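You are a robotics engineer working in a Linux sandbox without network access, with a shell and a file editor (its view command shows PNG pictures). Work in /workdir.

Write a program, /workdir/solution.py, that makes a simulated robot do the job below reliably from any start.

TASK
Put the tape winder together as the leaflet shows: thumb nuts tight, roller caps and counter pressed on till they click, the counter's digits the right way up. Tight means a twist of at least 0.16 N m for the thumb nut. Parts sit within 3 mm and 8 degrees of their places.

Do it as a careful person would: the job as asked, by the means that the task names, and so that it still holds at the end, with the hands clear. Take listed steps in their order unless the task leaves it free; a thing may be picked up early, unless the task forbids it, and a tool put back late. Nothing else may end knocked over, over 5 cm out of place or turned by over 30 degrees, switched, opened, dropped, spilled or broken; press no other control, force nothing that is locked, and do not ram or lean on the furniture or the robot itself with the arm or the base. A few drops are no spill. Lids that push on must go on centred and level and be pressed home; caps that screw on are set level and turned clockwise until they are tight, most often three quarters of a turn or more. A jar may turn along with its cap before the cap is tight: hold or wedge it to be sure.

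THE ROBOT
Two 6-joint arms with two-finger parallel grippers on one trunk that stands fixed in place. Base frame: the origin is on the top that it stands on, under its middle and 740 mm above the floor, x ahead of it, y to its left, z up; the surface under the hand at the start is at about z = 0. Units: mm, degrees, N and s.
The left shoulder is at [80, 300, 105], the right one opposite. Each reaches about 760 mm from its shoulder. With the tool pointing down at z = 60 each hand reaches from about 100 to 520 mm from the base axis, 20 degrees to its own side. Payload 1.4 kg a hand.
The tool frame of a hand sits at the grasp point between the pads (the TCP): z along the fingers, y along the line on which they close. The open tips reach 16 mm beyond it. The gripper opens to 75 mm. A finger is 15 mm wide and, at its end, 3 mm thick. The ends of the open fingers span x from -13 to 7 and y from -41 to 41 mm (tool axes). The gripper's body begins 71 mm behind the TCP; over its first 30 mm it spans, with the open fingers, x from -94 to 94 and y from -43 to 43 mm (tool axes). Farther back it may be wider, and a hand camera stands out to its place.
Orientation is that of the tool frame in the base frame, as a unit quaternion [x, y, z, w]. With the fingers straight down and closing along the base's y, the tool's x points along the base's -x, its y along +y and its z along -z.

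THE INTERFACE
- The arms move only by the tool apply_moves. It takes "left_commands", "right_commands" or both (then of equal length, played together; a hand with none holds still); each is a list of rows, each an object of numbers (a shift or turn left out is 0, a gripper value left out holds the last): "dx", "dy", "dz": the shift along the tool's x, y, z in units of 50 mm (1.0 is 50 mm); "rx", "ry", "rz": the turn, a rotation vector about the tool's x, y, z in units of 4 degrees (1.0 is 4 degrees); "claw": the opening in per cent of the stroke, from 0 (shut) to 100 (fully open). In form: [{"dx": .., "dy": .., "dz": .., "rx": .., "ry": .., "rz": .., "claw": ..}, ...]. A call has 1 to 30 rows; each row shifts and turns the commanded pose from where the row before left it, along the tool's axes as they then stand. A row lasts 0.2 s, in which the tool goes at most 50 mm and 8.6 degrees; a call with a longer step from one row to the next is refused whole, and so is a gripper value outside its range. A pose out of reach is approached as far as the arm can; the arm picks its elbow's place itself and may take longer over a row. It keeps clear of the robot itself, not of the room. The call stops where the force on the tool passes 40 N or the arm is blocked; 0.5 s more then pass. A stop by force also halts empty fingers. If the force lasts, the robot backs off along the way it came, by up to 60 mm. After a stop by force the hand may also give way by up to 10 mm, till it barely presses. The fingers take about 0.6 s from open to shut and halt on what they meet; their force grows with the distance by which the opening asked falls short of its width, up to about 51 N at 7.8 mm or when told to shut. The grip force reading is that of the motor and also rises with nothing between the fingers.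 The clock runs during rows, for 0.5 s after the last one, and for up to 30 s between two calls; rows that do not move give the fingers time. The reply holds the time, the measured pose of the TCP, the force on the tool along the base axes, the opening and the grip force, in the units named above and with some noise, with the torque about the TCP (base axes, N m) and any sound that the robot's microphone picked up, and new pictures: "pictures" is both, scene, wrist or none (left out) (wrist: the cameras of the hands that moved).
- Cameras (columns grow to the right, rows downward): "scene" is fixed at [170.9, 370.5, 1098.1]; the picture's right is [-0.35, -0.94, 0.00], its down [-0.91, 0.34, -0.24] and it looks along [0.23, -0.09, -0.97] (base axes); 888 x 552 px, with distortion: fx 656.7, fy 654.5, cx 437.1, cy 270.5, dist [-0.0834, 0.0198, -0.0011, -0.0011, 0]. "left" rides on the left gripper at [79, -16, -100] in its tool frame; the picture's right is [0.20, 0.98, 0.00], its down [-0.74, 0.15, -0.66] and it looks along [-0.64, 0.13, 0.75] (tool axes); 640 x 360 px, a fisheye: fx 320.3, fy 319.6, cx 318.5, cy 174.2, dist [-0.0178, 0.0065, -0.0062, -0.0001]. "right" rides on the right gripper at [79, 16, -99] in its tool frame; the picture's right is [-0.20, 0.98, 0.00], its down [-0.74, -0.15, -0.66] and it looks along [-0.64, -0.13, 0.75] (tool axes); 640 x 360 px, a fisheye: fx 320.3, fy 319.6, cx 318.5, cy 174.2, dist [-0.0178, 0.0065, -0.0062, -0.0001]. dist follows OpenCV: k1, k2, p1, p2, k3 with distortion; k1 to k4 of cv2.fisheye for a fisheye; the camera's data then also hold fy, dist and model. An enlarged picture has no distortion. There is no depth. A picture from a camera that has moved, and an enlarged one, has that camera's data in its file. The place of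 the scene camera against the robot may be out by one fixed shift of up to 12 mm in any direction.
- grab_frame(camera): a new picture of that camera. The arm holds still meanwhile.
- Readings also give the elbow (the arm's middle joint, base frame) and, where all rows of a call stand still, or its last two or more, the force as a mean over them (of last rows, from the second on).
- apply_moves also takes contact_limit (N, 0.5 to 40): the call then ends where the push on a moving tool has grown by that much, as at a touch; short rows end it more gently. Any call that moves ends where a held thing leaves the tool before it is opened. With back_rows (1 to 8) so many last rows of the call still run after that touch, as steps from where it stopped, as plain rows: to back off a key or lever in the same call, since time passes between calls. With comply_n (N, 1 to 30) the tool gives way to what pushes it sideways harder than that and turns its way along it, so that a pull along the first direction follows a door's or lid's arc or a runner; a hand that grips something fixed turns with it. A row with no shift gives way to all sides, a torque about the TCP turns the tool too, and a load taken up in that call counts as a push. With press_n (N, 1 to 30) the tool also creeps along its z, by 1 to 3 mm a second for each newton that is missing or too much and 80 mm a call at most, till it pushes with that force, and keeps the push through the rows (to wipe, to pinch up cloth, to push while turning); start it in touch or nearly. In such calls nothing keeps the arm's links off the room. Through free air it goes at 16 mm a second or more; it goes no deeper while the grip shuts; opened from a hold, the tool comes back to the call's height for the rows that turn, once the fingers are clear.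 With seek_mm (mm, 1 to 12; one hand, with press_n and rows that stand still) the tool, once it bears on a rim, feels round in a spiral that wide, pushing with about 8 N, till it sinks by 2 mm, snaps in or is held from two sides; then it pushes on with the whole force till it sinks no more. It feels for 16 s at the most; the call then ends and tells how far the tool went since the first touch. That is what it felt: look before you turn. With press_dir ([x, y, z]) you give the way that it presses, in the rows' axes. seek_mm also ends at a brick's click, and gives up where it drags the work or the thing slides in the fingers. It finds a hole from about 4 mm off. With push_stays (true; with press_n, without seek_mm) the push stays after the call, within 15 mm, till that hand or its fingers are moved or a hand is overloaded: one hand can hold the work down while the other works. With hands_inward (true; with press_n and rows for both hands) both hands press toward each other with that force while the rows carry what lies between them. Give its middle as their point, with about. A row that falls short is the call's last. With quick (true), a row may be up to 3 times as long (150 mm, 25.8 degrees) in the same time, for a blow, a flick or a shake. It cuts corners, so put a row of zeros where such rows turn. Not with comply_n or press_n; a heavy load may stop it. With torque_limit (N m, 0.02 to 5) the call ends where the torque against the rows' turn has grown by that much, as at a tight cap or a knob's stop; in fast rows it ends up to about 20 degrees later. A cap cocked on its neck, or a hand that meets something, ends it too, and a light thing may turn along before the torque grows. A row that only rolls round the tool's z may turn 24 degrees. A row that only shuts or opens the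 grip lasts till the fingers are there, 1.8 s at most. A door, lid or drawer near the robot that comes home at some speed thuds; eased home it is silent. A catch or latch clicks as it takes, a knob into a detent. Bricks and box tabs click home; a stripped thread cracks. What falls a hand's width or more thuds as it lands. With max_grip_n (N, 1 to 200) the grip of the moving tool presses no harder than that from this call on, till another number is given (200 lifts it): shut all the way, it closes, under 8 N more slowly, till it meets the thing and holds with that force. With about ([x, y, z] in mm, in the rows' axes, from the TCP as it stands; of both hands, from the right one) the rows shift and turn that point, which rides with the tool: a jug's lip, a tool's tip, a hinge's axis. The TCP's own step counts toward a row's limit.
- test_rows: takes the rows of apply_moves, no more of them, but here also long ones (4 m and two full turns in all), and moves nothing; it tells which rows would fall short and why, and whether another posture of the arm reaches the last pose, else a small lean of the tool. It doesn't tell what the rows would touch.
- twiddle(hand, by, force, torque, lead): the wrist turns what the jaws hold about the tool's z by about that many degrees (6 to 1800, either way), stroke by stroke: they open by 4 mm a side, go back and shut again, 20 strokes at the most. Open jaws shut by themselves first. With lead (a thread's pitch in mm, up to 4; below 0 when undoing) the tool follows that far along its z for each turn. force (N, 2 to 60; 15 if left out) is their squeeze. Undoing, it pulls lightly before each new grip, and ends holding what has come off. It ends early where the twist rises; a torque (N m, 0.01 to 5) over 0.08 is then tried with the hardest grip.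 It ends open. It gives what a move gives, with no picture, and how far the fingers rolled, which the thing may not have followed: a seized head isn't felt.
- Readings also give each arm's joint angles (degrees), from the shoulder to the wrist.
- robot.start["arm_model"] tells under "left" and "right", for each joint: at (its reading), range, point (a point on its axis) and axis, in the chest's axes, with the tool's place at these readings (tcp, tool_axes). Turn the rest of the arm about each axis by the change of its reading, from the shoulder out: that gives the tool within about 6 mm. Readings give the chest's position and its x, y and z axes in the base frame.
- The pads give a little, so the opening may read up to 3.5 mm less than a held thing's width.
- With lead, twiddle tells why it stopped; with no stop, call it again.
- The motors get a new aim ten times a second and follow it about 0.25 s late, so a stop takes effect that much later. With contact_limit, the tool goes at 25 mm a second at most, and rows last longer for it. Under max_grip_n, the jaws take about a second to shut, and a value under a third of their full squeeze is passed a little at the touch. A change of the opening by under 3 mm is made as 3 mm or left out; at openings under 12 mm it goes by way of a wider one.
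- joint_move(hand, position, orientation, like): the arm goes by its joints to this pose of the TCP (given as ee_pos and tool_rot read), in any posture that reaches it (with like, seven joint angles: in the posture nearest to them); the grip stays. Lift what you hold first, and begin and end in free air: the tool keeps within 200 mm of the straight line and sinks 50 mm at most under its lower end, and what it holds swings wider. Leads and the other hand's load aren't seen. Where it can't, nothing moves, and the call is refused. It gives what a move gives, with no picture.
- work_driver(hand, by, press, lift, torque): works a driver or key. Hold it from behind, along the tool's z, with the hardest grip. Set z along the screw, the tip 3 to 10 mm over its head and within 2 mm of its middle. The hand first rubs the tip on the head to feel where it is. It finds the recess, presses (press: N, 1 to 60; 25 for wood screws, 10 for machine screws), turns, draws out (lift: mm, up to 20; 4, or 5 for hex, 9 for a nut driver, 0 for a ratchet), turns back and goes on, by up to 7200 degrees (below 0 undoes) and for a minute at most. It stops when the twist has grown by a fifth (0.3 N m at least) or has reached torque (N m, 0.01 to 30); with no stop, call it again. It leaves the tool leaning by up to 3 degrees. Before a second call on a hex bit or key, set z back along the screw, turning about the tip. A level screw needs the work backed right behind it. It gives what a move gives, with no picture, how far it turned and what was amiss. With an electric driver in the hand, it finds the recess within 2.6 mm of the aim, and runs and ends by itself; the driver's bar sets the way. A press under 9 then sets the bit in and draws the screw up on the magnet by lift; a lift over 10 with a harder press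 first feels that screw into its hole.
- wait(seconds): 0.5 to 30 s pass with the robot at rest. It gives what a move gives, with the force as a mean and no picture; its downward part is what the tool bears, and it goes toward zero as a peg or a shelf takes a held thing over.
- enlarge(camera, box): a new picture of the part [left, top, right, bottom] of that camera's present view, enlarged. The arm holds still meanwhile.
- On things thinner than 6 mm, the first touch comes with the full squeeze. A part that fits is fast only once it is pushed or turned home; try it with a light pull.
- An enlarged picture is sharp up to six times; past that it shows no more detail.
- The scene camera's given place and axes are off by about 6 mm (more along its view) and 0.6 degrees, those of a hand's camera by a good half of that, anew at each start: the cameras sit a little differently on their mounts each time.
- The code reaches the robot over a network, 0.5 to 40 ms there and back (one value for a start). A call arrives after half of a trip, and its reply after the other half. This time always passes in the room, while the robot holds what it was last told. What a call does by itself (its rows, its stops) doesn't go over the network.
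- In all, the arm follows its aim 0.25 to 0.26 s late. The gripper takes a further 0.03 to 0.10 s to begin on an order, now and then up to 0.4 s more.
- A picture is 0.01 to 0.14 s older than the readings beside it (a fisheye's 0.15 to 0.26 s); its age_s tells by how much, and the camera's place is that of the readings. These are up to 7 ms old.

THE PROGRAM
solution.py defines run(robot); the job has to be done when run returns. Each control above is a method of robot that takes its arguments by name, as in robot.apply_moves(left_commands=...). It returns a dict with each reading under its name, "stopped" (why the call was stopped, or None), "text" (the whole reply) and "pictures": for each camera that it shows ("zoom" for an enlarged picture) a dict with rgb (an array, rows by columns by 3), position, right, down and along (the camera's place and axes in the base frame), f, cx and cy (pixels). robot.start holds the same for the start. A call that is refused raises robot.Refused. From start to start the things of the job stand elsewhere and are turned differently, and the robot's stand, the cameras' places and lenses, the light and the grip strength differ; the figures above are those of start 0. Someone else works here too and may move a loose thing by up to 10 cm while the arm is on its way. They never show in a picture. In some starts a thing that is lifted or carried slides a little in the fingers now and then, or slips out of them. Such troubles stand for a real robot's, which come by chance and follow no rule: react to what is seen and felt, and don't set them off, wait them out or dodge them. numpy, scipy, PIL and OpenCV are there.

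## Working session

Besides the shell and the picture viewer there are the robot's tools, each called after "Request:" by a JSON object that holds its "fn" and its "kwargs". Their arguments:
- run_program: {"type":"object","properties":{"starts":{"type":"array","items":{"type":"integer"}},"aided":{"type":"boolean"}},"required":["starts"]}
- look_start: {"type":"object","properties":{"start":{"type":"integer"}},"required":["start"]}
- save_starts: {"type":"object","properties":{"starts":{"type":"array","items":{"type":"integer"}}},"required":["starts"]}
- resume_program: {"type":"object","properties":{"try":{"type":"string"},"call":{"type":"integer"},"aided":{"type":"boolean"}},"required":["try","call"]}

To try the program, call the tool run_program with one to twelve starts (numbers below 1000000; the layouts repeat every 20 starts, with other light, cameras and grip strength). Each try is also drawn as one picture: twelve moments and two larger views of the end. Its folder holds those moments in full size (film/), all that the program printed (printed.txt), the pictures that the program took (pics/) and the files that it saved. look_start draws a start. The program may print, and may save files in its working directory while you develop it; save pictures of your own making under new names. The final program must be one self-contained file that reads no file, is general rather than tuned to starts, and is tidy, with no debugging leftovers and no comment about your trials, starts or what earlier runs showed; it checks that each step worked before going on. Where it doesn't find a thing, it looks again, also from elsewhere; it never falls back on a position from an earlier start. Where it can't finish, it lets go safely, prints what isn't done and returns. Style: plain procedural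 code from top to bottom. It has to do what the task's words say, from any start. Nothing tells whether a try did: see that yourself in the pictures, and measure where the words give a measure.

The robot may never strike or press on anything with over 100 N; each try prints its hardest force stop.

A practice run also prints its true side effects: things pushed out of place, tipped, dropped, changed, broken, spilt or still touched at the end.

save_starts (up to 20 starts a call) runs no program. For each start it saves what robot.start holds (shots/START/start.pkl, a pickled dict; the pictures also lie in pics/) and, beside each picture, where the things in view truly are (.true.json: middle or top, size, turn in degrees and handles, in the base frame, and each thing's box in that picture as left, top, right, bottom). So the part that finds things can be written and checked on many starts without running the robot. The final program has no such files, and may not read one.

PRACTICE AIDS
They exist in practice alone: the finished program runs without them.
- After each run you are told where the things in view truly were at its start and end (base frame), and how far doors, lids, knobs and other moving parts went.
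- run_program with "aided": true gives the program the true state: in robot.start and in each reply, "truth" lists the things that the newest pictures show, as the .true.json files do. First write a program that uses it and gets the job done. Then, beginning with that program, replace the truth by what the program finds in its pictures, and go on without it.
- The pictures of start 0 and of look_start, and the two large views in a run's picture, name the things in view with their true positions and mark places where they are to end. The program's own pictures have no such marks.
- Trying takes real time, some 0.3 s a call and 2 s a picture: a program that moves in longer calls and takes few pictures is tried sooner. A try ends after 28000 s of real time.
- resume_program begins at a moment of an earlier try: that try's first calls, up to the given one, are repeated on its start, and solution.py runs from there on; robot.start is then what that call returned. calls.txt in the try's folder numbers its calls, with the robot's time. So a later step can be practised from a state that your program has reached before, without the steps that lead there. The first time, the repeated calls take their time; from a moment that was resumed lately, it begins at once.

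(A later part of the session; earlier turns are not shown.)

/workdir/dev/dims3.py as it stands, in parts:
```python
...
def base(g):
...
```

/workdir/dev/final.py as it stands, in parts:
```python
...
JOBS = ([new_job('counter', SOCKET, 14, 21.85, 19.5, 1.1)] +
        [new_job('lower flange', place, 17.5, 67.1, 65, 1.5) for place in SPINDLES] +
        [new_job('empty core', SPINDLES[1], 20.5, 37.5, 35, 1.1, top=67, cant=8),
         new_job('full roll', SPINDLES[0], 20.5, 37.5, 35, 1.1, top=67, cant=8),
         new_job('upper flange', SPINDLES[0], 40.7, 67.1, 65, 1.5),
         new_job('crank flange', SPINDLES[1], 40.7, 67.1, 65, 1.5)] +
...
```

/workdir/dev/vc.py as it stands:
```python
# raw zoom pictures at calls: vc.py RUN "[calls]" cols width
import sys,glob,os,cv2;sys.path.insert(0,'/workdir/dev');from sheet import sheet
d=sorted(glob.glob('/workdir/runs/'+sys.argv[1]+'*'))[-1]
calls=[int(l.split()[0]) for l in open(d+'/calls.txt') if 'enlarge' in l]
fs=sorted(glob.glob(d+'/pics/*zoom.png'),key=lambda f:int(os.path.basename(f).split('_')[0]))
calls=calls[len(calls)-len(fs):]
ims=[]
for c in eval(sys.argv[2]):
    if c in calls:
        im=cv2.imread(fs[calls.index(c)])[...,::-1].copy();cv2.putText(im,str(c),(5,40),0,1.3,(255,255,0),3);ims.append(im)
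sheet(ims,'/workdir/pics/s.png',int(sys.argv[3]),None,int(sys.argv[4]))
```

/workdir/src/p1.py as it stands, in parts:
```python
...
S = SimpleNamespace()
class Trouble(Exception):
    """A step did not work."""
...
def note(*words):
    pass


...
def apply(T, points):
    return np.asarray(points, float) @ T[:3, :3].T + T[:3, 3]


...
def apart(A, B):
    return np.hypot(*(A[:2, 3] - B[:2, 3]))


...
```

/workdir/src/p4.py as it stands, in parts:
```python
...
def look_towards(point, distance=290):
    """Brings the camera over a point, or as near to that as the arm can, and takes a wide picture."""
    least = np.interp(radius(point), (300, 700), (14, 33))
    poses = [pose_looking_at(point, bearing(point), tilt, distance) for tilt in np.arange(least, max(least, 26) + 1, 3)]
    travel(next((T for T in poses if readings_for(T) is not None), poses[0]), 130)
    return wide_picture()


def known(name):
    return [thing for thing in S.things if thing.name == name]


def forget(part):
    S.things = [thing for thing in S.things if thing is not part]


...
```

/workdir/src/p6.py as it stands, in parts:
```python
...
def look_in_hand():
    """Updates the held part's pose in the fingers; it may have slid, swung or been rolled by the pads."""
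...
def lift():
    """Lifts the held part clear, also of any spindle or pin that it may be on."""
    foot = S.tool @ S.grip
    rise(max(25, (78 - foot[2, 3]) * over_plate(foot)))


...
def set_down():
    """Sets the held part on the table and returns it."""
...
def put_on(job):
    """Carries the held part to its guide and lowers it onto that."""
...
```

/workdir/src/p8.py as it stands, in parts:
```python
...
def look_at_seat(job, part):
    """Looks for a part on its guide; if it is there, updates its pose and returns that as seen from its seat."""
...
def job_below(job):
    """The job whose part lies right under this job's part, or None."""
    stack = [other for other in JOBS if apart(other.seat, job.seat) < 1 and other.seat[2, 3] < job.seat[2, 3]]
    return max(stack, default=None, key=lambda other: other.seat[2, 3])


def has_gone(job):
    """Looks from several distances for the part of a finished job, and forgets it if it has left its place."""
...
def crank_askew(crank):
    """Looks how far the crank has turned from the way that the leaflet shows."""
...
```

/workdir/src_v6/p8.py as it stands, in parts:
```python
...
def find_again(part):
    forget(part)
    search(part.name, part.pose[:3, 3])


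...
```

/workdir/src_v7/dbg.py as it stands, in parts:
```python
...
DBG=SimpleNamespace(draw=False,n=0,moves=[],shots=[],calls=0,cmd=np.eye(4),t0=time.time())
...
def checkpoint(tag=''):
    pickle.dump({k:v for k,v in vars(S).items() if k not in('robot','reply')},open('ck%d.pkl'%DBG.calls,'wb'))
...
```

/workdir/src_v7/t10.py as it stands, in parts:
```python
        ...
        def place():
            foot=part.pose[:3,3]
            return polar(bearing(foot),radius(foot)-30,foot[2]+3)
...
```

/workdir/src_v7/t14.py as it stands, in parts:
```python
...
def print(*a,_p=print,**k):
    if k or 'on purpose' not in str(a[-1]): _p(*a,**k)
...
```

Request:
{"fn": "run_program", "kwargs": {"starts": [128,129,130,131,132,133,134,135,136,137,138,139]}}

```text
start 128: the program ran to its end; ended at 1779 s after 919 calls; force stops 0; side effects: none; picture: runs/060_start128/film.png
truly, at the start (base frame, mm): winder base middle [444.0, 296.0, 34.0], turned -141.0 degrees; lower flange middle [778.0, 445.0, 14.0], turned -135.0 degrees; lower flange middle [693.0, 361.0, 14.0], turned -135.0 degrees; full roll middle [701.0, 539.0, 14.0], turned -135.0 degrees; upper flange middle [375.0, 42.0, 12.0], turned -135.0 degrees; empty core middle [647.0, 484.0, 14.0], turned -135.0 degrees; crank flange middle [290.0, -42.0, 12.0], turned -135.0 degrees; guide roller middle [331.0, 120.0, 16.0], turned -135.0 degrees; guide roller middle [293.0, 82.0, 16.0], turned -135.0 degrees; guide roller middle [255.0, 44.0, 16.0], turned -135.0 degrees; thumb nut middle [170.0, 47.0, 13.0], turned 135.0 degrees; thumb nut middle [214.0, 3.0, 13.0], turned 135.0 degrees; roller cap middle [287.0, 164.0, 11.0], turned 135.0 degrees; roller cap middle [249.0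, 126.0, 11.0], turned 135.0 degrees; roller cap middle [211.0, 88.0, 11.0], turned 135.0 degrees; counter middle [595.0, 433.0, 23.0], turned -135.0 degrees
truly, at the end (base frame, mm): winder base middle [444.0, 296.0, 34.0], turned -141.0 degrees; lower flange middle [390.0, 226.0, 28.0], turned -148.0 degrees; lower flange middle [523.0, 335.0, 28.0], turned -141.0 degrees; full roll middle [522.0, 335.0, 31.0], turned -143.0 degrees; upper flange middle [523.0, 335.0, 49.0], turned -86.0 degrees; crank flange middle [390.0, 226.0, 49.0], turned -141.0 degrees; guide roller middle [359.0, 302.0, 30.0], turned -171.0 degrees; guide roller middle [455.0, 380.0, 30.0], turned -82.0 degrees; guide roller middle [418.0, 327.0, 30.0], turned -83.0 degrees; thumb nut middle [390.0, 226.0, 67.0], turned -178.0 degrees; thumb nut middle [523.0, 335.0, 67.0], turned -165.0 degrees; roller cap middle [359.0, 302.0, 50.0], turned 173.0 degrees; roller cap middle [455.0, 380.0, 50.0], turned -175.0 degrees; roller cap middle [418.0, 327.0, 50.0], turned -168.0 degrees; counter middle [463.0, 273.0, 33.0], turned -141.0 degrees; roller tray middle [290.0, 42.0, 6.0], turned -135.0 degrees
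Trying again: the full roll was not where it had been
The tape winder is put together.

start 129: the program ran to its end; ended at 1744 s after 885 calls; force stops 0; side effects: none; picture: runs/060_start129/film.png
truly, at the start (base frame, mm): winder base middle [447.0, 295.0, 34.0], turned -138.0 degrees; lower flange middle [778.0, 445.0, 14.0], turned -135.0 degrees; lower flange middle [693.0, 361.0, 14.0], turned -135.0 degrees; full roll middle [701.0, 539.0, 14.0], turned -135.0 degrees; upper flange middle [375.0, 42.0, 12.0], turned -135.0 degrees; empty core middle [647.0, 484.0, 14.0], turned -135.0 degrees; crank flange middle [290.0, -42.0, 12.0], turned -135.0 degrees; guide roller middle [331.0, 120.0, 16.0], turned -135.0 degrees; guide roller middle [293.0, 82.0, 16.0], turned -135.0 degrees; guide roller middle [255.0, 44.0, 16.0], turned -135.0 degrees; thumb nut middle [170.0, 47.0, 13.0], turned 135.0 degrees; thumb nut middle [214.0, 3.0, 13.0], turned 135.0 degrees; roller cap middle [287.0, 164.0, 11.0], turned 135.0 degrees; roller cap middle [249.0, 126.0, 11.0], turned 135.0 degrees; roller cap middle [211.0, 88.0, 11.0], turned 135.0 degrees; counter middle [595.0, 433.0, 23.0], turned -135.0 degrees
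truly, at the end (base frame, mm): winder base middle [447.0, 295.0, 34.0], turned -138.0 degrees; lower flange middle [397.0, 222.0, 28.0], turned -154.0 degrees; lower flange middle [524.0, 337.0, 28.0], turned -140.0 degrees; full roll middle [523.0, 337.0, 31.0], turned -152.0 degrees; upper flange middle [524.0, 337.0, 49.0], turned -93.0 degrees; empty core middle [396.0, 222.0, 31.0], turned -160.0 degrees; crank flange middle [396.0, 222.0, 49.0], turned -138.0 degrees; guide roller middle [362.0, 297.0, 30.0], turned -167.0 degrees; guide roller middle [454.0, 379.0, 30.0], turned -80.0 degrees; guide roller middle [420.0, 324.0, 30.0], turned -79.0 degrees; thumb nut middle [396.0, 222.0, 67.0], turned 154.0 degrees; thumb nut middle [524.0, 337.0, 67.0], turned -161.0 degrees; roller cap middle [362.0, 296.0, 50.0], turned 157.0 degrees; roller cap middle [454.0, 379.0, 50.0], turned -170.0 degrees; roller cap middle [420.0, 324.0, 50.0], turned -166.0 degrees; counter middle [467.0, 272.0, 33.0], turned -138.0 degrees
The tape winder is put together.

start 130: the program ran to its end; ended at 1577 s after 829 calls; force stops 0; side effects: none; picture: runs/060_start130/film.png
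truly, at the start (base frame, mm): winder base middle [419.0, 243.0, 34.0], turned -135.0 degrees; lower flange middle [742.0, 410.0, 14.0], turned -135.0 degrees; lower flange middle [658.0, 325.0, 14.0], turned -135.0 degrees; full roll middle [666.0, 503.0, 14.0], turned -135.0 degrees; upper flange middle [346.0, -8.0, 12.0], turned -137.0 degrees; empty core middle [612.0, 449.0, 14.0], turned -135.0 degrees; crank flange middle [259.0, -90.0, 12.0], turned -137.0 degrees; guide roller middle [305.0, 71.0, 16.0], turned -137.0 degrees; guide roller middle [265.0, 34.0, 16.0], turned -137.0 degrees; guide roller middle [226.0, -3.0, 16.0], turned -137.0 degrees; thumb nut middle [141.0, 2.0, 13.0], turned 133.0 degrees; thumb nut middle [184.0, -43.0, 13.0], turned 133.0 degrees; roller cap middle [262.0, 116.0, 11.0], turned 133.0 degrees; roller cap middle [223.0, 79.0, 11.0], turned 133.0 degrees; roller cap middle [184.0, 42.0, 11.0], turned 133.0 degrees; counter middle [560.0, 397.0, 23.0], turned -135.0 degrees
truly, at the end (base frame, mm): winder base middle [418.0, 243.0, 34.0], turned -135.0 degrees; lower flange middle [371.0, 169.0, 28.0], turned -167.0 degrees; lower flange middle [494.0, 290.0, 28.0], turned -135.0 degrees; full roll middle [494.0, 290.0, 31.0], turned -146.0 degrees; upper flange middle [493.0, 289.0, 49.0], turned -95.0 degrees; empty core middle [371.0, 169.0, 31.0], turned -174.0 degrees; crank flange middle [371.0, 169.0, 49.0], turned -135.0 degrees; guide roller middle [422.0, 328.0, 30.0], turned -95.0 degrees; guide roller middle [390.0, 272.0, 30.0], turned -89.0 degrees; guide roller middle [333.0, 241.0, 30.0], turned -91.0 degrees; thumb nut middle [371.0, 168.0, 67.0], turned 163.0 degrees; thumb nut middle [494.0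, 289.0, 67.0], turned -140.0 degrees; roller cap middle [422.0, 328.0, 50.0], turned 177.0 degrees; roller cap middle [390.0, 272.0, 50.0], turned -172.0 degrees; roller cap middle [334.0, 241.0, 50.0], turned -179.0 degrees; counter middle [440.0, 222.0, 33.0], turned -135.0 degrees
The tape winder is put together.

start 131: the program ran to its end; ended at 1522 s after 785 calls; force stops 0; side effects: none; picture: runs/060_start131/film.png
truly, at the start (base frame, mm): winder base middle [404.0, 274.0, 34.0], turned -133.0 degrees; lower flange middle [707.0, 445.0, 14.0], turned -135.0 degrees; lower flange middle [622.0, 361.0, 14.0], turned -135.0 degrees; full roll middle [631.0, 539.0, 14.0], turned -135.0 degrees; upper flange middle [304.0, 42.0, 12.0], turned -135.0 degrees; empty core middle [576.0, 484.0, 14.0], turned -135.0 degrees; crank flange middle [219.0, -42.0, 12.0], turned -135.0 degrees; guide roller middle [260.0, 120.0, 16.0], turned -135.0 degrees; guide roller middle [222.0, 82.0, 16.0], turned -135.0 degrees; guide roller middle [184.0, 44.0, 16.0], turned -135.0 degrees; thumb nut middle [99.0, 47.0, 13.0], turned 135.0 degrees; thumb nut middle [143.0, 3.0, 13.0], turned 135.0 degrees; roller cap middle [216.0, 164.0, 11.0], turned 135.0 degrees; roller cap middle [178.0, 126.0, 11.0], turned 135.0 degrees; roller cap middle [140.0, 88.0, 11.0], turned 135.0 degrees; counter middle [525.0, 433.0, 23.0], turned -135.0 degrees
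truly, at the end (base frame, mm): winder base middle [404.0, 274.0, 34.0], turned -133.0 degrees; lower flange middle [360.0, 197.0, 28.0], turned -148.0 degrees; lower flange middle [477.0, 323.0, 28.0], turned -155.0 degrees; full roll middle [476.0, 323.0, 31.0], turned -119.0 degrees; upper flange middle [477.0, 323.0, 49.0], turned -83.0 degrees; empty core middle [359.0, 197.0, 31.0], turned 158.0 degrees; crank flange middle [360.0, 197.0, 49.0], turned -133.0 degrees; guide roller middle [404.0, 358.0, 30.0], turned -93.0 degrees; guide roller middle [375.0, 301.0, 30.0], turned -84.0 degrees; guide roller middle [319.0, 268.0, 30.0], turned -77.0 degrees; thumb nut middle [360.0, 197.0, 67.0], turned 173.0 degrees; thumb nut middle [478.0, 323.0, 67.0], turned -144.0 degrees; roller cap middle [404.0, 359.0, 50.0], turned -178.0 degrees; roller cap middle [375.0, 301.0, 50.0], turned -170.0 degrees; roller cap middle [320.0, 268.0, 50.0], turned -164.0 degrees; counter middle [426.0, 253.0, 33.0], turned -133.0 degrees
Trying again: the crank flange was not where it had been
The tape winder is put together.

start 132: the program ran to its end; ended at 1808 s after 864 calls; force stops 0; side effects: none; picture: runs/060_start132/film.png
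truly, at the start (base frame, mm): winder base middle [430.0, 302.0, 34.0], turned -134.0 degrees; lower flange middle [778.0, 445.0, 14.0], turned -135.0 degrees; lower flange middle [693.0, 361.0, 14.0], turned -135.0 degrees; full roll middle [701.0, 539.0, 14.0], turned -135.0 degrees; upper flange middle [375.0, 42.0, 12.0], turned -135.0 degrees; empty core middle [647.0, 484.0, 14.0], turned -135.0 degrees; crank flange middle [290.0, -42.0, 12.0], turned -135.0 degrees; guide roller middle [331.0, 120.0, 16.0], turned -135.0 degrees; guide roller middle [293.0, 82.0, 16.0], turned -135.0 degrees; guide roller middle [255.0, 44.0, 16.0], turned -135.0 degrees; thumb nut middle [170.0, 47.0, 13.0], turned 135.0 degrees; thumb nut middle [214.0, 3.0, 13.0], turned 135.0 degrees; roller cap middle [287.0, 164.0, 11.0], turned 135.0 degrees; roller cap middle [249.0, 126.0, 11.0], turned 135.0 degrees; roller cap middle [211.0, 88.0, 11.0], turned 135.0 degrees; counter middle [595.0, 433.0, 23.0], turned -135.0 degrees
truly, at the end (base frame, mm): winder base middle [429.0, 302.0, 34.0], turned -134.0 degrees; lower flange middle [384.0, 227.0, 28.0], turned -141.0 degrees; lower flange middle [504.0, 350.0, 28.0], turned -117.0 degrees; full roll middle [504.0, 351.0, 31.0], turned -119.0 degrees; upper flange middle [504.0, 350.0, 49.0], turned -91.0 degrees; empty core middle [383.0, 227.0, 31.0], turned -167.0 degrees; crank flange middle [383.0, 227.0, 49.0], turned -134.0 degrees; guide roller middle [344.0, 298.0, 30.0], turned -106.0 degrees; guide roller middle [431.0, 387.0, 30.0], turned -77.0 degrees; guide roller middle [401.0, 330.0, 30.0], turned -76.0 degrees; thumb nut middle [384.0, 227.0, 67.0], turned 158.0 degrees; thumb nut middle [504.0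, 350.0, 67.0], turned -158.0 degrees; roller cap middle [345.0, 298.0, 50.0], turned 159.0 degrees; roller cap middle [431.0, 387.0, 50.0], turned -170.0 degrees; roller cap middle [401.0, 330.0, 50.0], turned -162.0 degrees; counter middle [451.0, 281.0, 33.0], turned -134.0 degrees
Trying again: the counter was not where it had been
The tape winder is put together.

start 133: the program ran to its end; ended at 1746 s after 867 calls; force stops 0; side effects: none; picture: runs/060_start133/film.png
truly, at the start (base frame, mm): winder base middle [418.0, 322.0, 34.0], turned -133.0 degrees; lower flange middle [742.0, 481.0, 14.0], turned -135.0 degrees; lower flange middle [658.0, 396.0, 14.0], turned -135.0 degrees; full roll middle [666.0, 574.0, 14.0], turned -135.0 degrees; upper flange middle [330.0, 75.0, 12.0], turned -138.0 degrees; empty core middle [612.0, 520.0, 14.0], turned -135.0 degrees; crank flange middle [241.0, -5.0, 12.0], turned -138.0 degrees; guide roller middle [291.0, 155.0, 16.0], turned -138.0 degrees; guide roller middle [250.0, 119.0, 16.0], turned -138.0 degrees; guide roller middle [210.0, 83.0, 16.0], turned -138.0 degrees; thumb nut middle [126.0, 90.0, 13.0], turned 132.0 degrees; thumb nut middle [167.0, 44.0, 13.0], turned 132.0 degrees; roller cap middle [249.0, 201.0, 11.0], turned 132.0 degrees; roller cap middle [209.0, 165.0, 11.0], turned 132.0 degrees; roller cap middle [169.0, 129.0, 11.0], turned 132.0 degrees; counter middle [560.0, 468.0, 23.0], turned -135.0 degrees
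truly, at the end (base frame, mm): winder base middle [418.0, 322.0, 34.0], turned -133.0 degrees; lower flange middle [374.0, 245.0, 28.0], turned -147.0 degrees; lower flange middle [490.0, 372.0, 28.0], turned -157.0 degrees; full roll middle [489.0, 371.0, 31.0], turned -131.0 degrees; upper flange middle [490.0, 372.0, 49.0], turned -95.0 degrees; empty core middle [373.0, 245.0, 31.0], turned -179.0 degrees; crank flange middle [374.0, 245.0, 49.0], turned -133.0 degrees; guide roller middle [333.0, 316.0, 30.0], turned -168.0 degrees; guide roller middle [417.0, 407.0, 30.0], turned -79.0 degrees; guide roller middle [388.0, 349.0, 30.0], turned -73.0 degrees; thumb nut middle [374.0, 245.0, 67.0], turned 157.0 degrees; thumb nut middle [491.0, 372.0, 67.0], turned -155.0 degrees; roller cap middle [333.0, 316.0, 50.0], turned 176.0 degrees; roller cap middle [417.0, 407.0, 50.0], turned 171.0 degrees; roller cap middle [388.0, 349.0, 50.0], turned 173.0 degrees; counter middle [440.0, 302.0, 33.0], turned -133.0 degrees
Trying again: the counter did not click
Trying again: stopped in row 6 (left hand): the held thing left the tool; the commanded pose is now the measured one
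The tape winder is put together.

start 134: the program ran to its end; ended at 1699 s after 890 calls; force stops 0; side effects: none; picture: runs/060_start134/film.png
truly, at the start (base frame, mm): winder base middle [443.0, 295.0, 34.0], turned -128.0 degrees; lower flange middle [778.0, 445.0, 14.0], turned -135.0 degrees; lower flange middle [693.0, 361.0, 14.0], turned -135.0 degrees; full roll middle [701.0, 539.0, 14.0], turned -135.0 degrees; upper flange middle [375.0, 42.0, 12.0], turned -135.0 degrees; empty core middle [647.0, 484.0, 14.0], turned -135.0 degrees; crank flange middle [290.0, -42.0, 12.0], turned -135.0 degrees; guide roller middle [331.0, 120.0, 16.0], turned -135.0 degrees; guide roller middle [293.0, 82.0, 16.0], turned -135.0 degrees; guide roller middle [255.0, 44.0, 16.0], turned -135.0 degrees; thumb nut middle [170.0, 47.0, 13.0], turned 135.0 degrees; thumb nut middle [214.0, 3.0, 13.0], turned 135.0 degrees; roller cap middle [287.0, 164.0, 11.0], turned 135.0 degrees; roller cap middle [249.0, 126.0, 11.0], turned 135.0 degrees; roller cap middle [211.0, 88.0, 11.0], turned 135.0 degrees; counter middle [595.0, 433.0, 23.0], turned -135.0 degrees
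truly, at the end (base frame, mm): winder base middle [443.0, 295.0, 34.0], turned -128.0 degrees; lower flange middle [406.0, 216.0, 28.0], turned -143.0 degrees; lower flange middle [512.0, 351.0, 28.0], turned -129.0 degrees; full roll middle [511.0, 350.0, 31.0], turned -151.0 degrees; upper flange middle [513.0, 351.0, 49.0], turned -95.0 degrees; empty core middle [405.0, 216.0, 31.0], turned -161.0 degrees; crank flange middle [406.0, 216.0, 49.0], turned -128.0 degrees; guide roller middle [359.0, 283.0, 30.0], turned -111.0 degrees; guide roller middle [436.0, 380.0, 30.0], turned -79.0 degrees; guide roller middle [412.0, 320.0, 30.0], turned -78.0 degrees; thumb nut middle [406.0, 215.0, 67.0], turned 154.0 degrees; thumb nut middle [512.0, 351.0, 67.0], turned -160.0 degrees; roller cap middle [360.0, 283.0, 50.0], turned 167.0 degrees; roller cap middle [436.0, 380.0, 50.0], turned -169.0 degrees; roller cap middle [412.0, 320.0, 50.0], turned -166.0 degrees; counter middle [467.0, 277.0, 33.0], turned -128.0 degrees
Trying again: the counter did not click
The tape winder is put together.

start 135: the program ran to its end; ended at 1793 s after 947 calls; force stops 0; side effects: none; picture: runs/060_start135/film.png
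truly, at the start (base frame, mm): winder base middle [435.0, 291.0, 34.0], turned -133.0 degrees; lower flange middle [778.0, 445.0, 14.0], turned -135.0 degrees; lower flange middle [693.0, 361.0, 14.0], turned -135.0 degrees; full roll middle [701.0, 539.0, 14.0], turned -135.0 degrees; upper flange middle [375.0, 42.0, 12.0], turned -135.0 degrees; empty core middle [647.0, 484.0, 14.0], turned -135.0 degrees; crank flange middle [290.0, -42.0, 12.0], turned -135.0 degrees; guide roller middle [331.0, 120.0, 16.0], turned -135.0 degrees; guide roller middle [293.0, 82.0, 16.0], turned -135.0 degrees; guide roller middle [255.0, 44.0, 16.0], turned -135.0 degrees; thumb nut middle [170.0, 47.0, 13.0], turned 135.0 degrees; thumb nut middle [214.0, 3.0, 13.0], turned 135.0 degrees; roller cap middle [287.0, 164.0, 11.0], turned 135.0 degrees; roller cap middle [249.0, 126.0, 11.0], turned 135.0 degrees; roller cap middle [211.0, 88.0, 11.0], turned 135.0 degrees; counter middle [595.0, 433.0, 23.0], turned -135.0 degrees
truly, at the end (base frame, mm): winder base middle [435.0, 291.0, 34.0], turned -133.0 degrees; lower flange middle [392.0, 215.0, 28.0], turned -158.0 degrees; lower flange middle [509.0, 341.0, 28.0], turned -138.0 degrees; full roll middle [509.0, 340.0, 31.0], turned -127.0 degrees; upper flange middle [508.0, 341.0, 49.0], turned -90.0 degrees; empty core middle [392.0, 215.0, 31.0], turned -156.0 degrees; crank flange middle [391.0, 215.0, 49.0], turned -133.0 degrees; guide roller middle [350.0, 286.0, 30.0], turned -104.0 degrees; guide roller middle [435.0, 376.0, 30.0], turned -84.0 degrees; guide roller middle [406.0, 318.0, 30.0], turned -75.0 degrees; thumb nut middle [392.0, 215.0, 67.0], turned 149.0 degrees; thumb nut middle [509.0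, 341.0, 67.0], turned -159.0 degrees; roller cap middle [351.0, 285.0, 50.0], turned 163.0 degrees; roller cap middle [435.0, 376.0, 50.0], turned -175.0 degrees; roller cap middle [406.0, 319.0, 50.0], turned -161.0 degrees; counter middle [457.0, 271.0, 33.0], turned -133.0 degrees
Trying again: the counter did not click
Trying again: stopped in row 4 (left hand): the held thing left the tool; the commanded pose is now the measured one
The tape winder is put together.

start 136: the program ran to its end; ended at 1601 s after 836 calls; force stops 0; side effects: none; picture: runs/060_start136/film.png
truly, at the start (base frame, mm): winder base middle [438.0, 285.0, 34.0], turned -135.0 degrees; lower flange middle [778.0, 445.0, 14.0], turned -135.0 degrees; lower flange middle [693.0, 361.0, 14.0], turned -135.0 degrees; full roll middle [701.0, 539.0, 14.0], turned -135.0 degrees; upper flange middle [375.0, 42.0, 12.0], turned -135.0 degrees; empty core middle [647.0, 484.0, 14.0], turned -135.0 degrees; crank flange middle [290.0, -42.0, 12.0], turned -135.0 degrees; guide roller middle [331.0, 120.0, 16.0], turned -135.0 degrees; guide roller middle [293.0, 82.0, 16.0], turned -135.0 degrees; guide roller middle [255.0, 44.0, 16.0], turned -135.0 degrees; thumb nut middle [170.0, 47.0, 13.0], turned 135.0 degrees; thumb nut middle [214.0, 3.0, 13.0], turned 135.0 degrees; roller cap middle [287.0, 164.0, 11.0], turned 135.0 degrees; roller cap middle [249.0, 126.0, 11.0], turned 135.0 degrees; roller cap middle [211.0, 88.0, 11.0], turned 135.0 degrees; counter middle [595.0, 433.0, 23.0], turned -135.0 degrees
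truly, at the end (base frame, mm): winder base middle [438.0, 284.0, 34.0], turned -135.0 degrees; lower flange middle [391.0, 209.0, 28.0], turned -150.0 degrees; lower flange middle [512.0, 332.0, 28.0], turned -136.0 degrees; full roll middle [511.0, 332.0, 31.0], turned -127.0 degrees; upper flange middle [512.0, 332.0, 49.0], turned -91.0 degrees; empty core middle [391.0, 210.0, 31.0], turned -166.0 degrees; crank flange middle [392.0, 209.0, 49.0], turned -134.0 degrees; guide roller middle [353.0, 281.0, 30.0], turned -107.0 degrees; guide roller middle [440.0, 369.0, 30.0], turned -77.0 degrees; guide roller middle [409.0, 312.0, 30.0], turned -77.0 degrees; thumb nut middle [392.0, 209.0, 67.0], turned 156.0 degrees; thumb nut middle [513.0, 332.0, 67.0], turned -158.0 degrees; roller cap middle [353.0, 281.0, 50.0], turned 160.0 degrees; roller cap middle [440.0, 369.0, 50.0], turned -178.0 degrees; roller cap middle [410.0, 312.0, 50.0], turned -162.0 degrees; counter middle [459.0, 263.0, 33.0], turned -134.0 degrees
The tape winder is put together.

start 137: the program ran to its end; ended at 1602 s after 857 calls; force stops 0; side effects: none; picture: runs/060_start137/film.png
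truly, at the start (base frame, mm): winder base middle [442.0, 289.0, 34.0], turned -131.0 degrees; lower flange middle [778.0, 445.0, 14.0], turned -135.0 degrees; lower flange middle [693.0, 361.0, 14.0], turned -135.0 degrees; full roll middle [701.0, 539.0, 14.0], turned -135.0 degrees; upper flange middle [363.0, 41.0, 12.0], turned -140.0 degrees; empty core middle [647.0, 484.0, 14.0], turned -135.0 degrees; crank flange middle [272.0, -37.0, 12.0], turned -140.0 degrees; guide roller middle [326.0, 122.0, 16.0], turned -140.0 degrees; guide roller middle [285.0, 87.0, 16.0], turned -140.0 degrees; guide roller middle [244.0, 52.0, 16.0], turned -140.0 degrees; thumb nut middle [159.0, 61.0, 13.0], turned 130.0 degrees; thumb nut middle [200.0, 14.0, 13.0], turned 130.0 degrees; roller cap middle [286.0, 169.0, 11.0], turned 130.0 degrees; roller cap middle [245.0, 134.0, 11.0], turned 130.0 degrees; roller cap middle [203.0, 99.0, 11.0], turned 130.0 degrees; counter middle [595.0, 433.0, 23.0], turned -135.0 degrees
truly, at the end (base frame, mm): winder base middle [442.0, 289.0, 34.0], turned -131.0 degrees; lower flange middle [400.0, 211.0, 28.0], turned -156.0 degrees; lower flange middle [513.0, 340.0, 28.0], turned -133.0 degrees; full roll middle [512.0, 340.0, 31.0], turned -125.0 degrees; upper flange middle [513.0, 340.0, 49.0], turned -91.0 degrees; empty core middle [400.0, 210.0, 31.0], turned -160.0 degrees; crank flange middle [400.0, 211.0, 49.0], turned -131.0 degrees; guide roller middle [357.0, 280.0, 30.0], turned -158.0 degrees; guide roller middle [411.0, 315.0, 30.0], turned -98.0 degrees; guide roller middle [439.0, 373.0, 30.0], turned -76.0 degrees; thumb nut middle [400.0, 211.0, 67.0], turned 177.0 degrees; thumb nut middle [514.0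, 340.0, 67.0], turned -167.0 degrees; roller cap middle [357.0, 280.0, 50.0], turned 135.0 degrees; roller cap middle [412.0, 315.0, 50.0], turned 165.0 degrees; roller cap middle [439.0, 373.0, 50.0], turned -163.0 degrees; counter middle [465.0, 269.0, 33.0], turned -131.0 degrees
Trying again: the thumb nut was not where it had been
The tape winder is put together.

start 138: the program ran to its end; ended at 1607 s after 798 calls; force stops 0; side effects: none; picture: runs/060_start138/film.png
truly, at the start (base frame, mm): winder base middle [390.0, 282.0, 34.0], turned -137.0 degrees; lower flange middle [707.0, 445.0, 14.0], turned -135.0 degrees; lower flange middle [622.0, 361.0, 14.0], turned -135.0 degrees; full roll middle [631.0, 539.0, 14.0], turned -135.0 degrees; upper flange middle [304.0, 42.0, 12.0], turned -135.0 degrees; empty core middle [576.0, 484.0, 14.0], turned -135.0 degrees; crank flange middle [219.0, -42.0, 12.0], turned -135.0 degrees; guide roller middle [260.0, 120.0, 16.0], turned -135.0 degrees; guide roller middle [222.0, 82.0, 16.0], turned -135.0 degrees; guide roller middle [184.0, 44.0, 16.0], turned -135.0 degrees; thumb nut middle [99.0, 47.0, 13.0], turned 135.0 degrees; thumb nut middle [143.0, 3.0, 13.0], turned 135.0 degrees; roller cap middle [216.0, 164.0, 11.0], turned 135.0 degrees; roller cap middle [178.0, 126.0, 11.0], turned 135.0 degrees; roller cap middle [140.0, 88.0, 11.0], turned 135.0 degrees; counter middle [525.0, 433.0, 23.0], turned -135.0 degrees
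truly, at the end (base frame, mm): winder base middle [390.0, 281.0, 34.0], turned -137.0 degrees; lower flange middle [341.0, 208.0, 28.0], turned -155.0 degrees; lower flange middle [467.0, 326.0, 28.0], turned -120.0 degrees; full roll middle [466.0, 326.0, 31.0], turned -135.0 degrees; upper flange middle [467.0, 326.0, 49.0], turned -85.0 degrees; empty core middle [340.0, 209.0, 31.0], turned -173.0 degrees; crank flange middle [341.0, 208.0, 49.0], turned -139.0 degrees; guide roller middle [396.0, 366.0, 30.0], turned -130.0 degrees; guide roller middle [363.0, 311.0, 30.0], turned -77.0 degrees; guide roller middle [305.0, 281.0, 30.0], turned -68.0 degrees; thumb nut middle [341.0, 208.0, 67.0], turned 172.0 degrees; thumb nut middle [467.0, 326.0, 67.0], turned -146.0 degrees; roller cap middle [396.0, 366.0, 50.0], turned 122.0 degrees; roller cap middle [363.0, 311.0, 50.0], turned -164.0 degrees; roller cap middle [306.0, 282.0, 50.0], turned -155.0 degrees; counter middle [411.0, 260.0, 33.0], turned -137.0 degrees
Trying again: the counter was not where it had been
The tape winder is put together.

start 139: the program ran to its end; ended at 3544 s after 2163 calls; force stops 0; side effects: none; picture: runs/060_start139/film.png
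truly, at the start (base frame, mm): winder base middle [392.0, 275.0, 34.0], turned -136.0 degrees; lower flange middle [707.0, 445.0, 14.0], turned -135.0 degrees; lower flange middle [622.0, 361.0, 14.0], turned -135.0 degrees; full roll middle [631.0, 539.0, 14.0], turned -135.0 degrees; upper flange middle [304.0, 42.0, 12.0], turned -135.0 degrees; empty core middle [576.0, 484.0, 14.0], turned -135.0 degrees; crank flange middle [219.0, -42.0, 12.0], turned -135.0 degrees; guide roller middle [260.0, 120.0, 16.0], turned -135.0 degrees; guide roller middle [222.0, 82.0, 16.0], turned -135.0 degrees; guide roller middle [184.0, 44.0, 16.0], turned -135.0 degrees; thumb nut middle [99.0, 47.0, 13.0], turned 135.0 degrees; thumb nut middle [143.0, 3.0, 13.0], turned 135.0 degrees; roller cap middle [216.0, 164.0, 11.0], turned 135.0 degrees; roller cap middle [178.0, 126.0, 11.0], turned 135.0 degrees; roller cap middle [140.0, 88.0, 11.0], turned 135.0 degrees; counter middle [525.0, 433.0, 23.0], turned -135.0 degrees
truly, at the end (base frame, mm): winder base middle [392.0, 275.0, 34.0], turned -136.0 degrees; lower flange middle [344.0, 201.0, 28.0], turned -173.0 degrees; lower flange middle [468.0, 320.0, 28.0], turned -119.0 degrees; full roll middle [468.0, 320.0, 31.0], turned -166.0 degrees; upper flange middle [435.0, 349.0, 47.0], turned -38.0 degrees; empty core middle [344.0, 201.0, 31.0], turned -167.0 degrees; crank flange middle [344.0, 201.0, 49.0], turned -136.0 degrees; guide roller middle [260.0, 120.0, 16.0], turned -135.0 degrees; guide roller middle [222.0, 82.0, 16.0], turned -135.0 degrees; guide roller middle [184.0, 44.0, 16.0], turned -135.0 degrees; thumb nut middle [344.0, 200.0, 67.0], turned 151.0 degrees; thumb nut middle [143.0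, 3.0, 13.0], turned 135.0 degrees; roller cap middle [216.0, 164.0, 11.0], turned 135.0 degrees; roller cap middle [178.0, 126.0, 11.0], turned 135.0 degrees; roller cap middle [140.0, 88.0, 11.0], turned 135.0 degrees; counter middle [413.0, 253.0, 33.0], turned -135.0 degrees
The upper flange has left its place.
The full roll has left its place.
The lower flange has left its place.
Trying again: the lower flange was not where it had been
Trying again: no way was found to take the lower flange
Trying again: the lower flange does not lie as it seemed to
Trying again: the lower flange was not where it had been
Trying again: the lower flange was not where it had been
Trying again: the lower flange was not where it had been
Trying again: the lower flange was not where it had been
Trying again: the lower flange was not where it had been
Trying again: no way was found to take the lower flange
Trying again: the lower flange was not where it had been
Trying again: the lower flange does not lie as it seemed to
Trying again: the lower flange was not where it had been
Giving up: the lower flange could not be fitted
Not done: lower flange, full roll, upper flange, thumb nut, guide roller, guide roller, guide roller, roller cap, roller cap, roller cap, direction of the crank
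```

```bash
cd /workdir && python3 - <<'E' > /tmp/c.txt
L=[l.split() for l in open('runs/060_start139/calls.txt')]
c=[int(l[0]) for l in L if 'enlarge' in ' '.join(l)]
print(len(c), [x for x in c if 190<x<520])
E
cat /tmp/c.txt; ls runs/060_start139/pics | grep -c zoom.png; python3 dev/vc.py 060_start139 "list(range(215,480))" 10 200
```

```text
980 [193, 194, 197, 201, 205, 207, 209, 211, 213, 219, 221, 227, 230, 233, 237, 245, 248, 249, 253, 255, 259, 262, 264, 266, 275, 278, 279, 283, 285, 289, 292, 294, 300, 303, 304, 308, 310, 314, 317, 319, 321, 322, 324, 325, 327, 328, 332, 354, 355, 377, 378, 400, 401, 423, 424, 436, 437, 460, 463, 464, 467, 468, 471, 472, 475, 476, 479, 480, 483, 484, 487, 488, 491, 492, 495, 496, 499, 500, 503, 504, 505, 506, 509, 510, 511, 514, 515, 516, 519]
980
```

View /workdir/pics/s.png

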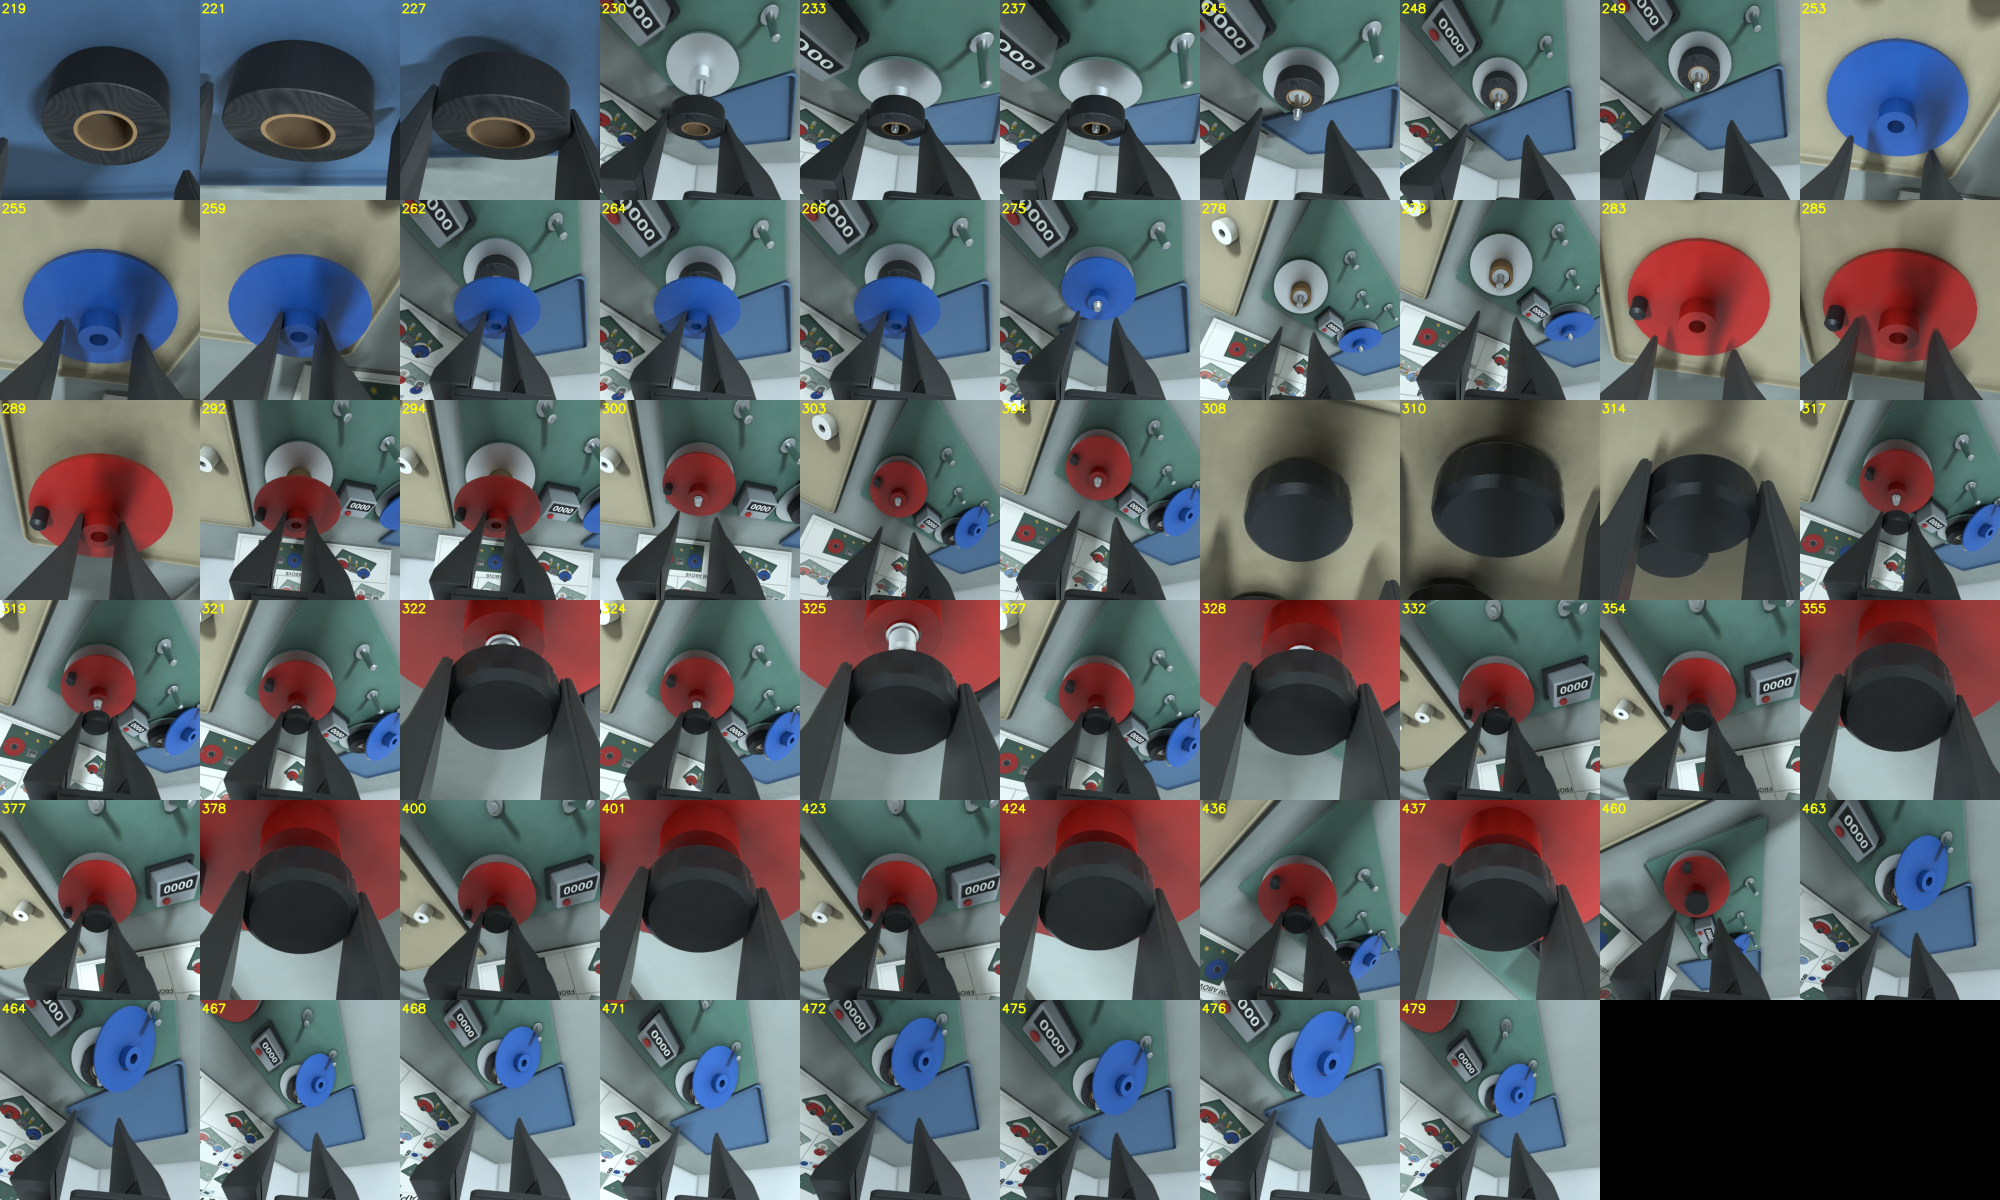

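```bash
cd /workdir && cp solution.py dev/final_060.py && rm -rf src_v8 && cp -r src src_v8 && grep -n "def put_on" -A10 src/p6.py && grep -n "def fit_part" -A18 src/p8.py && grep -n "def do_job" -A36 src/p8.py && grep -n "def assemble" -A18 src/p8.py && sed -n 452,462p runs/060_start139/calls.txt
```

```text
217:def put_on(job):
218-    """Carries the held part to its guide and lowers it onto that."""
219-    lift()
220-    look_in_hand()
221-    spin = plan_placing(S.held, S.grip, S.gap, job)[1]
222-    if spin is None:
223-        raise Trouble('the ' + job.name + ' cannot be put on as it lies in the fingers')
224-    travel(over_seat(job, spin, job.top + 16))
225-    look_at_work()
226-    if job.top > job.mouth:
227-        steer([need(over_seat(job, spin, job.top + 7))], step=10)
60:def fit_part(job):
61-    """One try at a job; a part that is on its guide already is taken there."""
62-    if S.started:
63-        grasp = plan_grasp(S.started, job, 46)
64-        if not grasp:
65-            raise Trouble('there is no way to take the ' + job.name + ' again')
66-        take(S.started, *grasp)
67-    elif not S.held:
68-        fetch(job)
69-    if not (S.started and on_guide(job)):
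70-        S.started, S.clicked = None, False
71-        put_on(job)
72-    S.started = S.held
73-    {'counter': press_home, 'roller cap': press_home, 'thumb nut': screw_home}.get(job.name, slide_home)(job)
74-    part = let_go()
75-    if not seated(job, part):
76-        raise Trouble('the ' + job.name + ' was not seen at its place')
77-    part.seat = job.seat
78-
106:def do_job(job):
107-    S.started, S.clicked, S.misses = None, False, []
108-    for S.attempt in range(12):
109-        try:
110-            if S.attempt:
111-                recover(job, S.attempt % 2)
112-            fit_part(job)
113-            return
114-        except Trouble as trouble:
115-            note('TROUBLE', trouble)
116-            print('Trying again:', trouble)
117-    raise Trouble('the ' + job.name + ' could not be fitted')
118-
119-
120-def job_below(job):
121-    """The job whose part lies right under this job's part, or None."""
122-    stack = [other for other in JOBS if apart(other.seat, job.seat) < 1 and other.seat[2, 3] < job.seat[2, 3]]
123-    return max(stack, default=None, key=lambda other: other.seat[2, 3])
124-
125-
126-def has_gone(job):
127-    """Looks from several distances for the part of a finished job, and forgets it if it has left its place."""
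128-    part = next(part for part in known(job.name) if part.seat is not None and apart(part.seat, job.seat) < 1)
129-    for distance in (200, 260, 230):
130-        try:
131-            look_towards(apply(S.base.pose @ job.seat, (0, 0, 0)), distance)
132-            if look_at_seat(job, part) is not None:
133-                return False
134-        except Trouble as trouble:
135-            print('Trying again:', trouble)
136-    forget(part)
137-    return True
138-
139-
140-def crank_askew(crank):
141-    """Looks how far the crank has turned from the way that the leaflet shows."""
142-    picture = look_at_base()
220:def assemble(left):
221-    """Works off the list of jobs. Before a part is covered, it is checked and, if need be, put on anew."""
222-    for _ in range(2 * len(left)):
223-        job, below = left[0], job_below(left[0])
224-        note('=====', job.name, checkpoint(job.name))
225-        if below and has_gone(below):
226-            print('The', below.name, 'has left its place.')
227-            left.insert(0, below)
228-            continue
229-        do_job(job)
230-        left.pop(0)
231-        if not left:
232-            return
233-        if job.name == 'thumb nut' and left[0].name != job.name:
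234-            square_crank()
235-    raise Trouble('parts keep leaving their places')
236-
237-
238-def run(robot):
452 894.5 s apply_moves
453 895.4 s apply_moves
454 896.4 s apply_moves
455 897.3 s apply_moves
456 898.2 s apply_moves
457 899.3 s apply_moves
458 900.4 s apply_moves
459 901.7 s apply_moves
460 901.8 s enlarge
461 905.4 s apply_moves
462 906.1 s joint_move
```

```bash
cd /workdir && python3 - <<'E'
def sub(f,a,b):
    s=open(f).read(); assert s.count(a)==1,(f,a,s.count(a)); open(f,'w').write(s.replace(a,b))
sub('src/p6.py','''    """Carries the held part to its guide and lowers it onto that."""
    lift()
    look_in_hand()
''','''    """Carries the held part to its guide and lowers it onto that."""
''')
s=open('src/p8.py').read()
i,j=s.index('def job_below(job):'),s.index('def crank_askew(crank):')
s=s[:i]+s[j:]
open('src/p8.py','w').write(s)
sub('src/p8.py','''def fit_part(job):
    """One try at a job; a part that is on its guide already is taken there."""
''','''def job_below(job):
    """The job whose part lies right under this job's part, or None."""
    stack = [other for other in JOBS if apart(other.seat, job.seat) < 1 and other.seat[2, 3] < job.seat[2, 3]]
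    return max(stack, default=None, key=lambda other: other.seat[2, 3])


def still_there(job):
    """Looks from several distances for the part of a finished job, and forgets it if it has left its place."""
    for part in known(job.name):
        if part.seat is not None and apart(part.seat, job.seat) < 1:
            for distance in (200, 260, 230):
                look_towards(job_place(job), distance)
                if look_at_seat(job, part) is not None:
                    return True
            forget(part)
    return False


def fit_part(job):
    """One try at a job; a part that is on its guide already is taken there. Tells whether the job could be done, which
    is not so if the part below has left its place."""
''')
sub('src/p8.py','''        S.started, S.clicked = None, False
        put_on(job)
''','''        S.started, S.clicked = None, False
        lift()
        look_in_hand()
        if job_below(job) and not still_there(job_below(job)):
            find_again(set_down())
            return False
        put_on(job)
''')
sub('src/p8.py','''    part.seat = job.seat

''','''    part.seat = job.seat
    return True

''')
sub('src/p8.py','''            fit_part(job)
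            return
''','''            return fit_part(job)
''')
sub('src/p8.py','''    """Works off the list of jobs. Before a part is covered, it is checked and, if need be, put on anew."""
    for _ in range(2 * len(left)):
        job, below = left[0], job_below(left[0])
        note('=====', job.name, checkpoint(job.name))
        if below and has_gone(below):
            print('The', below.name, 'has left its place.')
            left.insert(0, below)
            continue
        do_job(job)
        left.pop(0)
''','''    """Works off the list of jobs. A part that has left its place before it is covered is put on anew."""
    for _ in range(2 * len(left)):
        job = left[0]
        note('=====', job.name, checkpoint(job.name))
        if not do_job(job):
            left.insert(0, job_below(job))
            print('The', left[0].name, 'has left its place.')
            continue
        left.pop(0)
''')
s=open('src/p8.py').read().replace('job_place(job)','apply(S.base.pose @ job.seat, (0, 0, 0))')
open('src/p8.py','w').write(s)
E
grep -n "share\|note(" src/p8.py | head -20
cat > src/t0.py <<'E'
_do_job=do_job
def do_job(job):
    DBG.draw=True
    return _do_job(job)
E
cat > src/t21.py <<'E'
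def do_job(job):
    raise Trouble('test ends here')
E
sh b.sh t21 && python3 -c "import solution"
```

```text
47:    T, share = max(fits, key=lambda fit: fit[1])
48:    note('on seat', part.name, untwist(inv(seat) @ T), share, colour_misfit(picture, part, T))
49:    if share > 0.5 and colour_misfit(picture, part, T) < 2.2:
139:            note('TROUBLE', trouble)
147:    T, share = fit_loose(picture, crank, 1, 0.2, 2)
148:    if share < 0.5:
151:    note('crank', angle, share)
172:    note('knob', attitude, cost(attitude))
182:    note('knob gap', S.gap, (S.tool - poses[0])[:3, 3], S.reply['left_finger_force'])
184:    note('knob miss', (S.tool - poses[-1])[:3, 3], S.reply['left_contact_force'])
204:            note('TROUBLE', trouble)
228:        note('=====', job.name, checkpoint(job.name))
248:        note('=====', 'crank', checkpoint())
```

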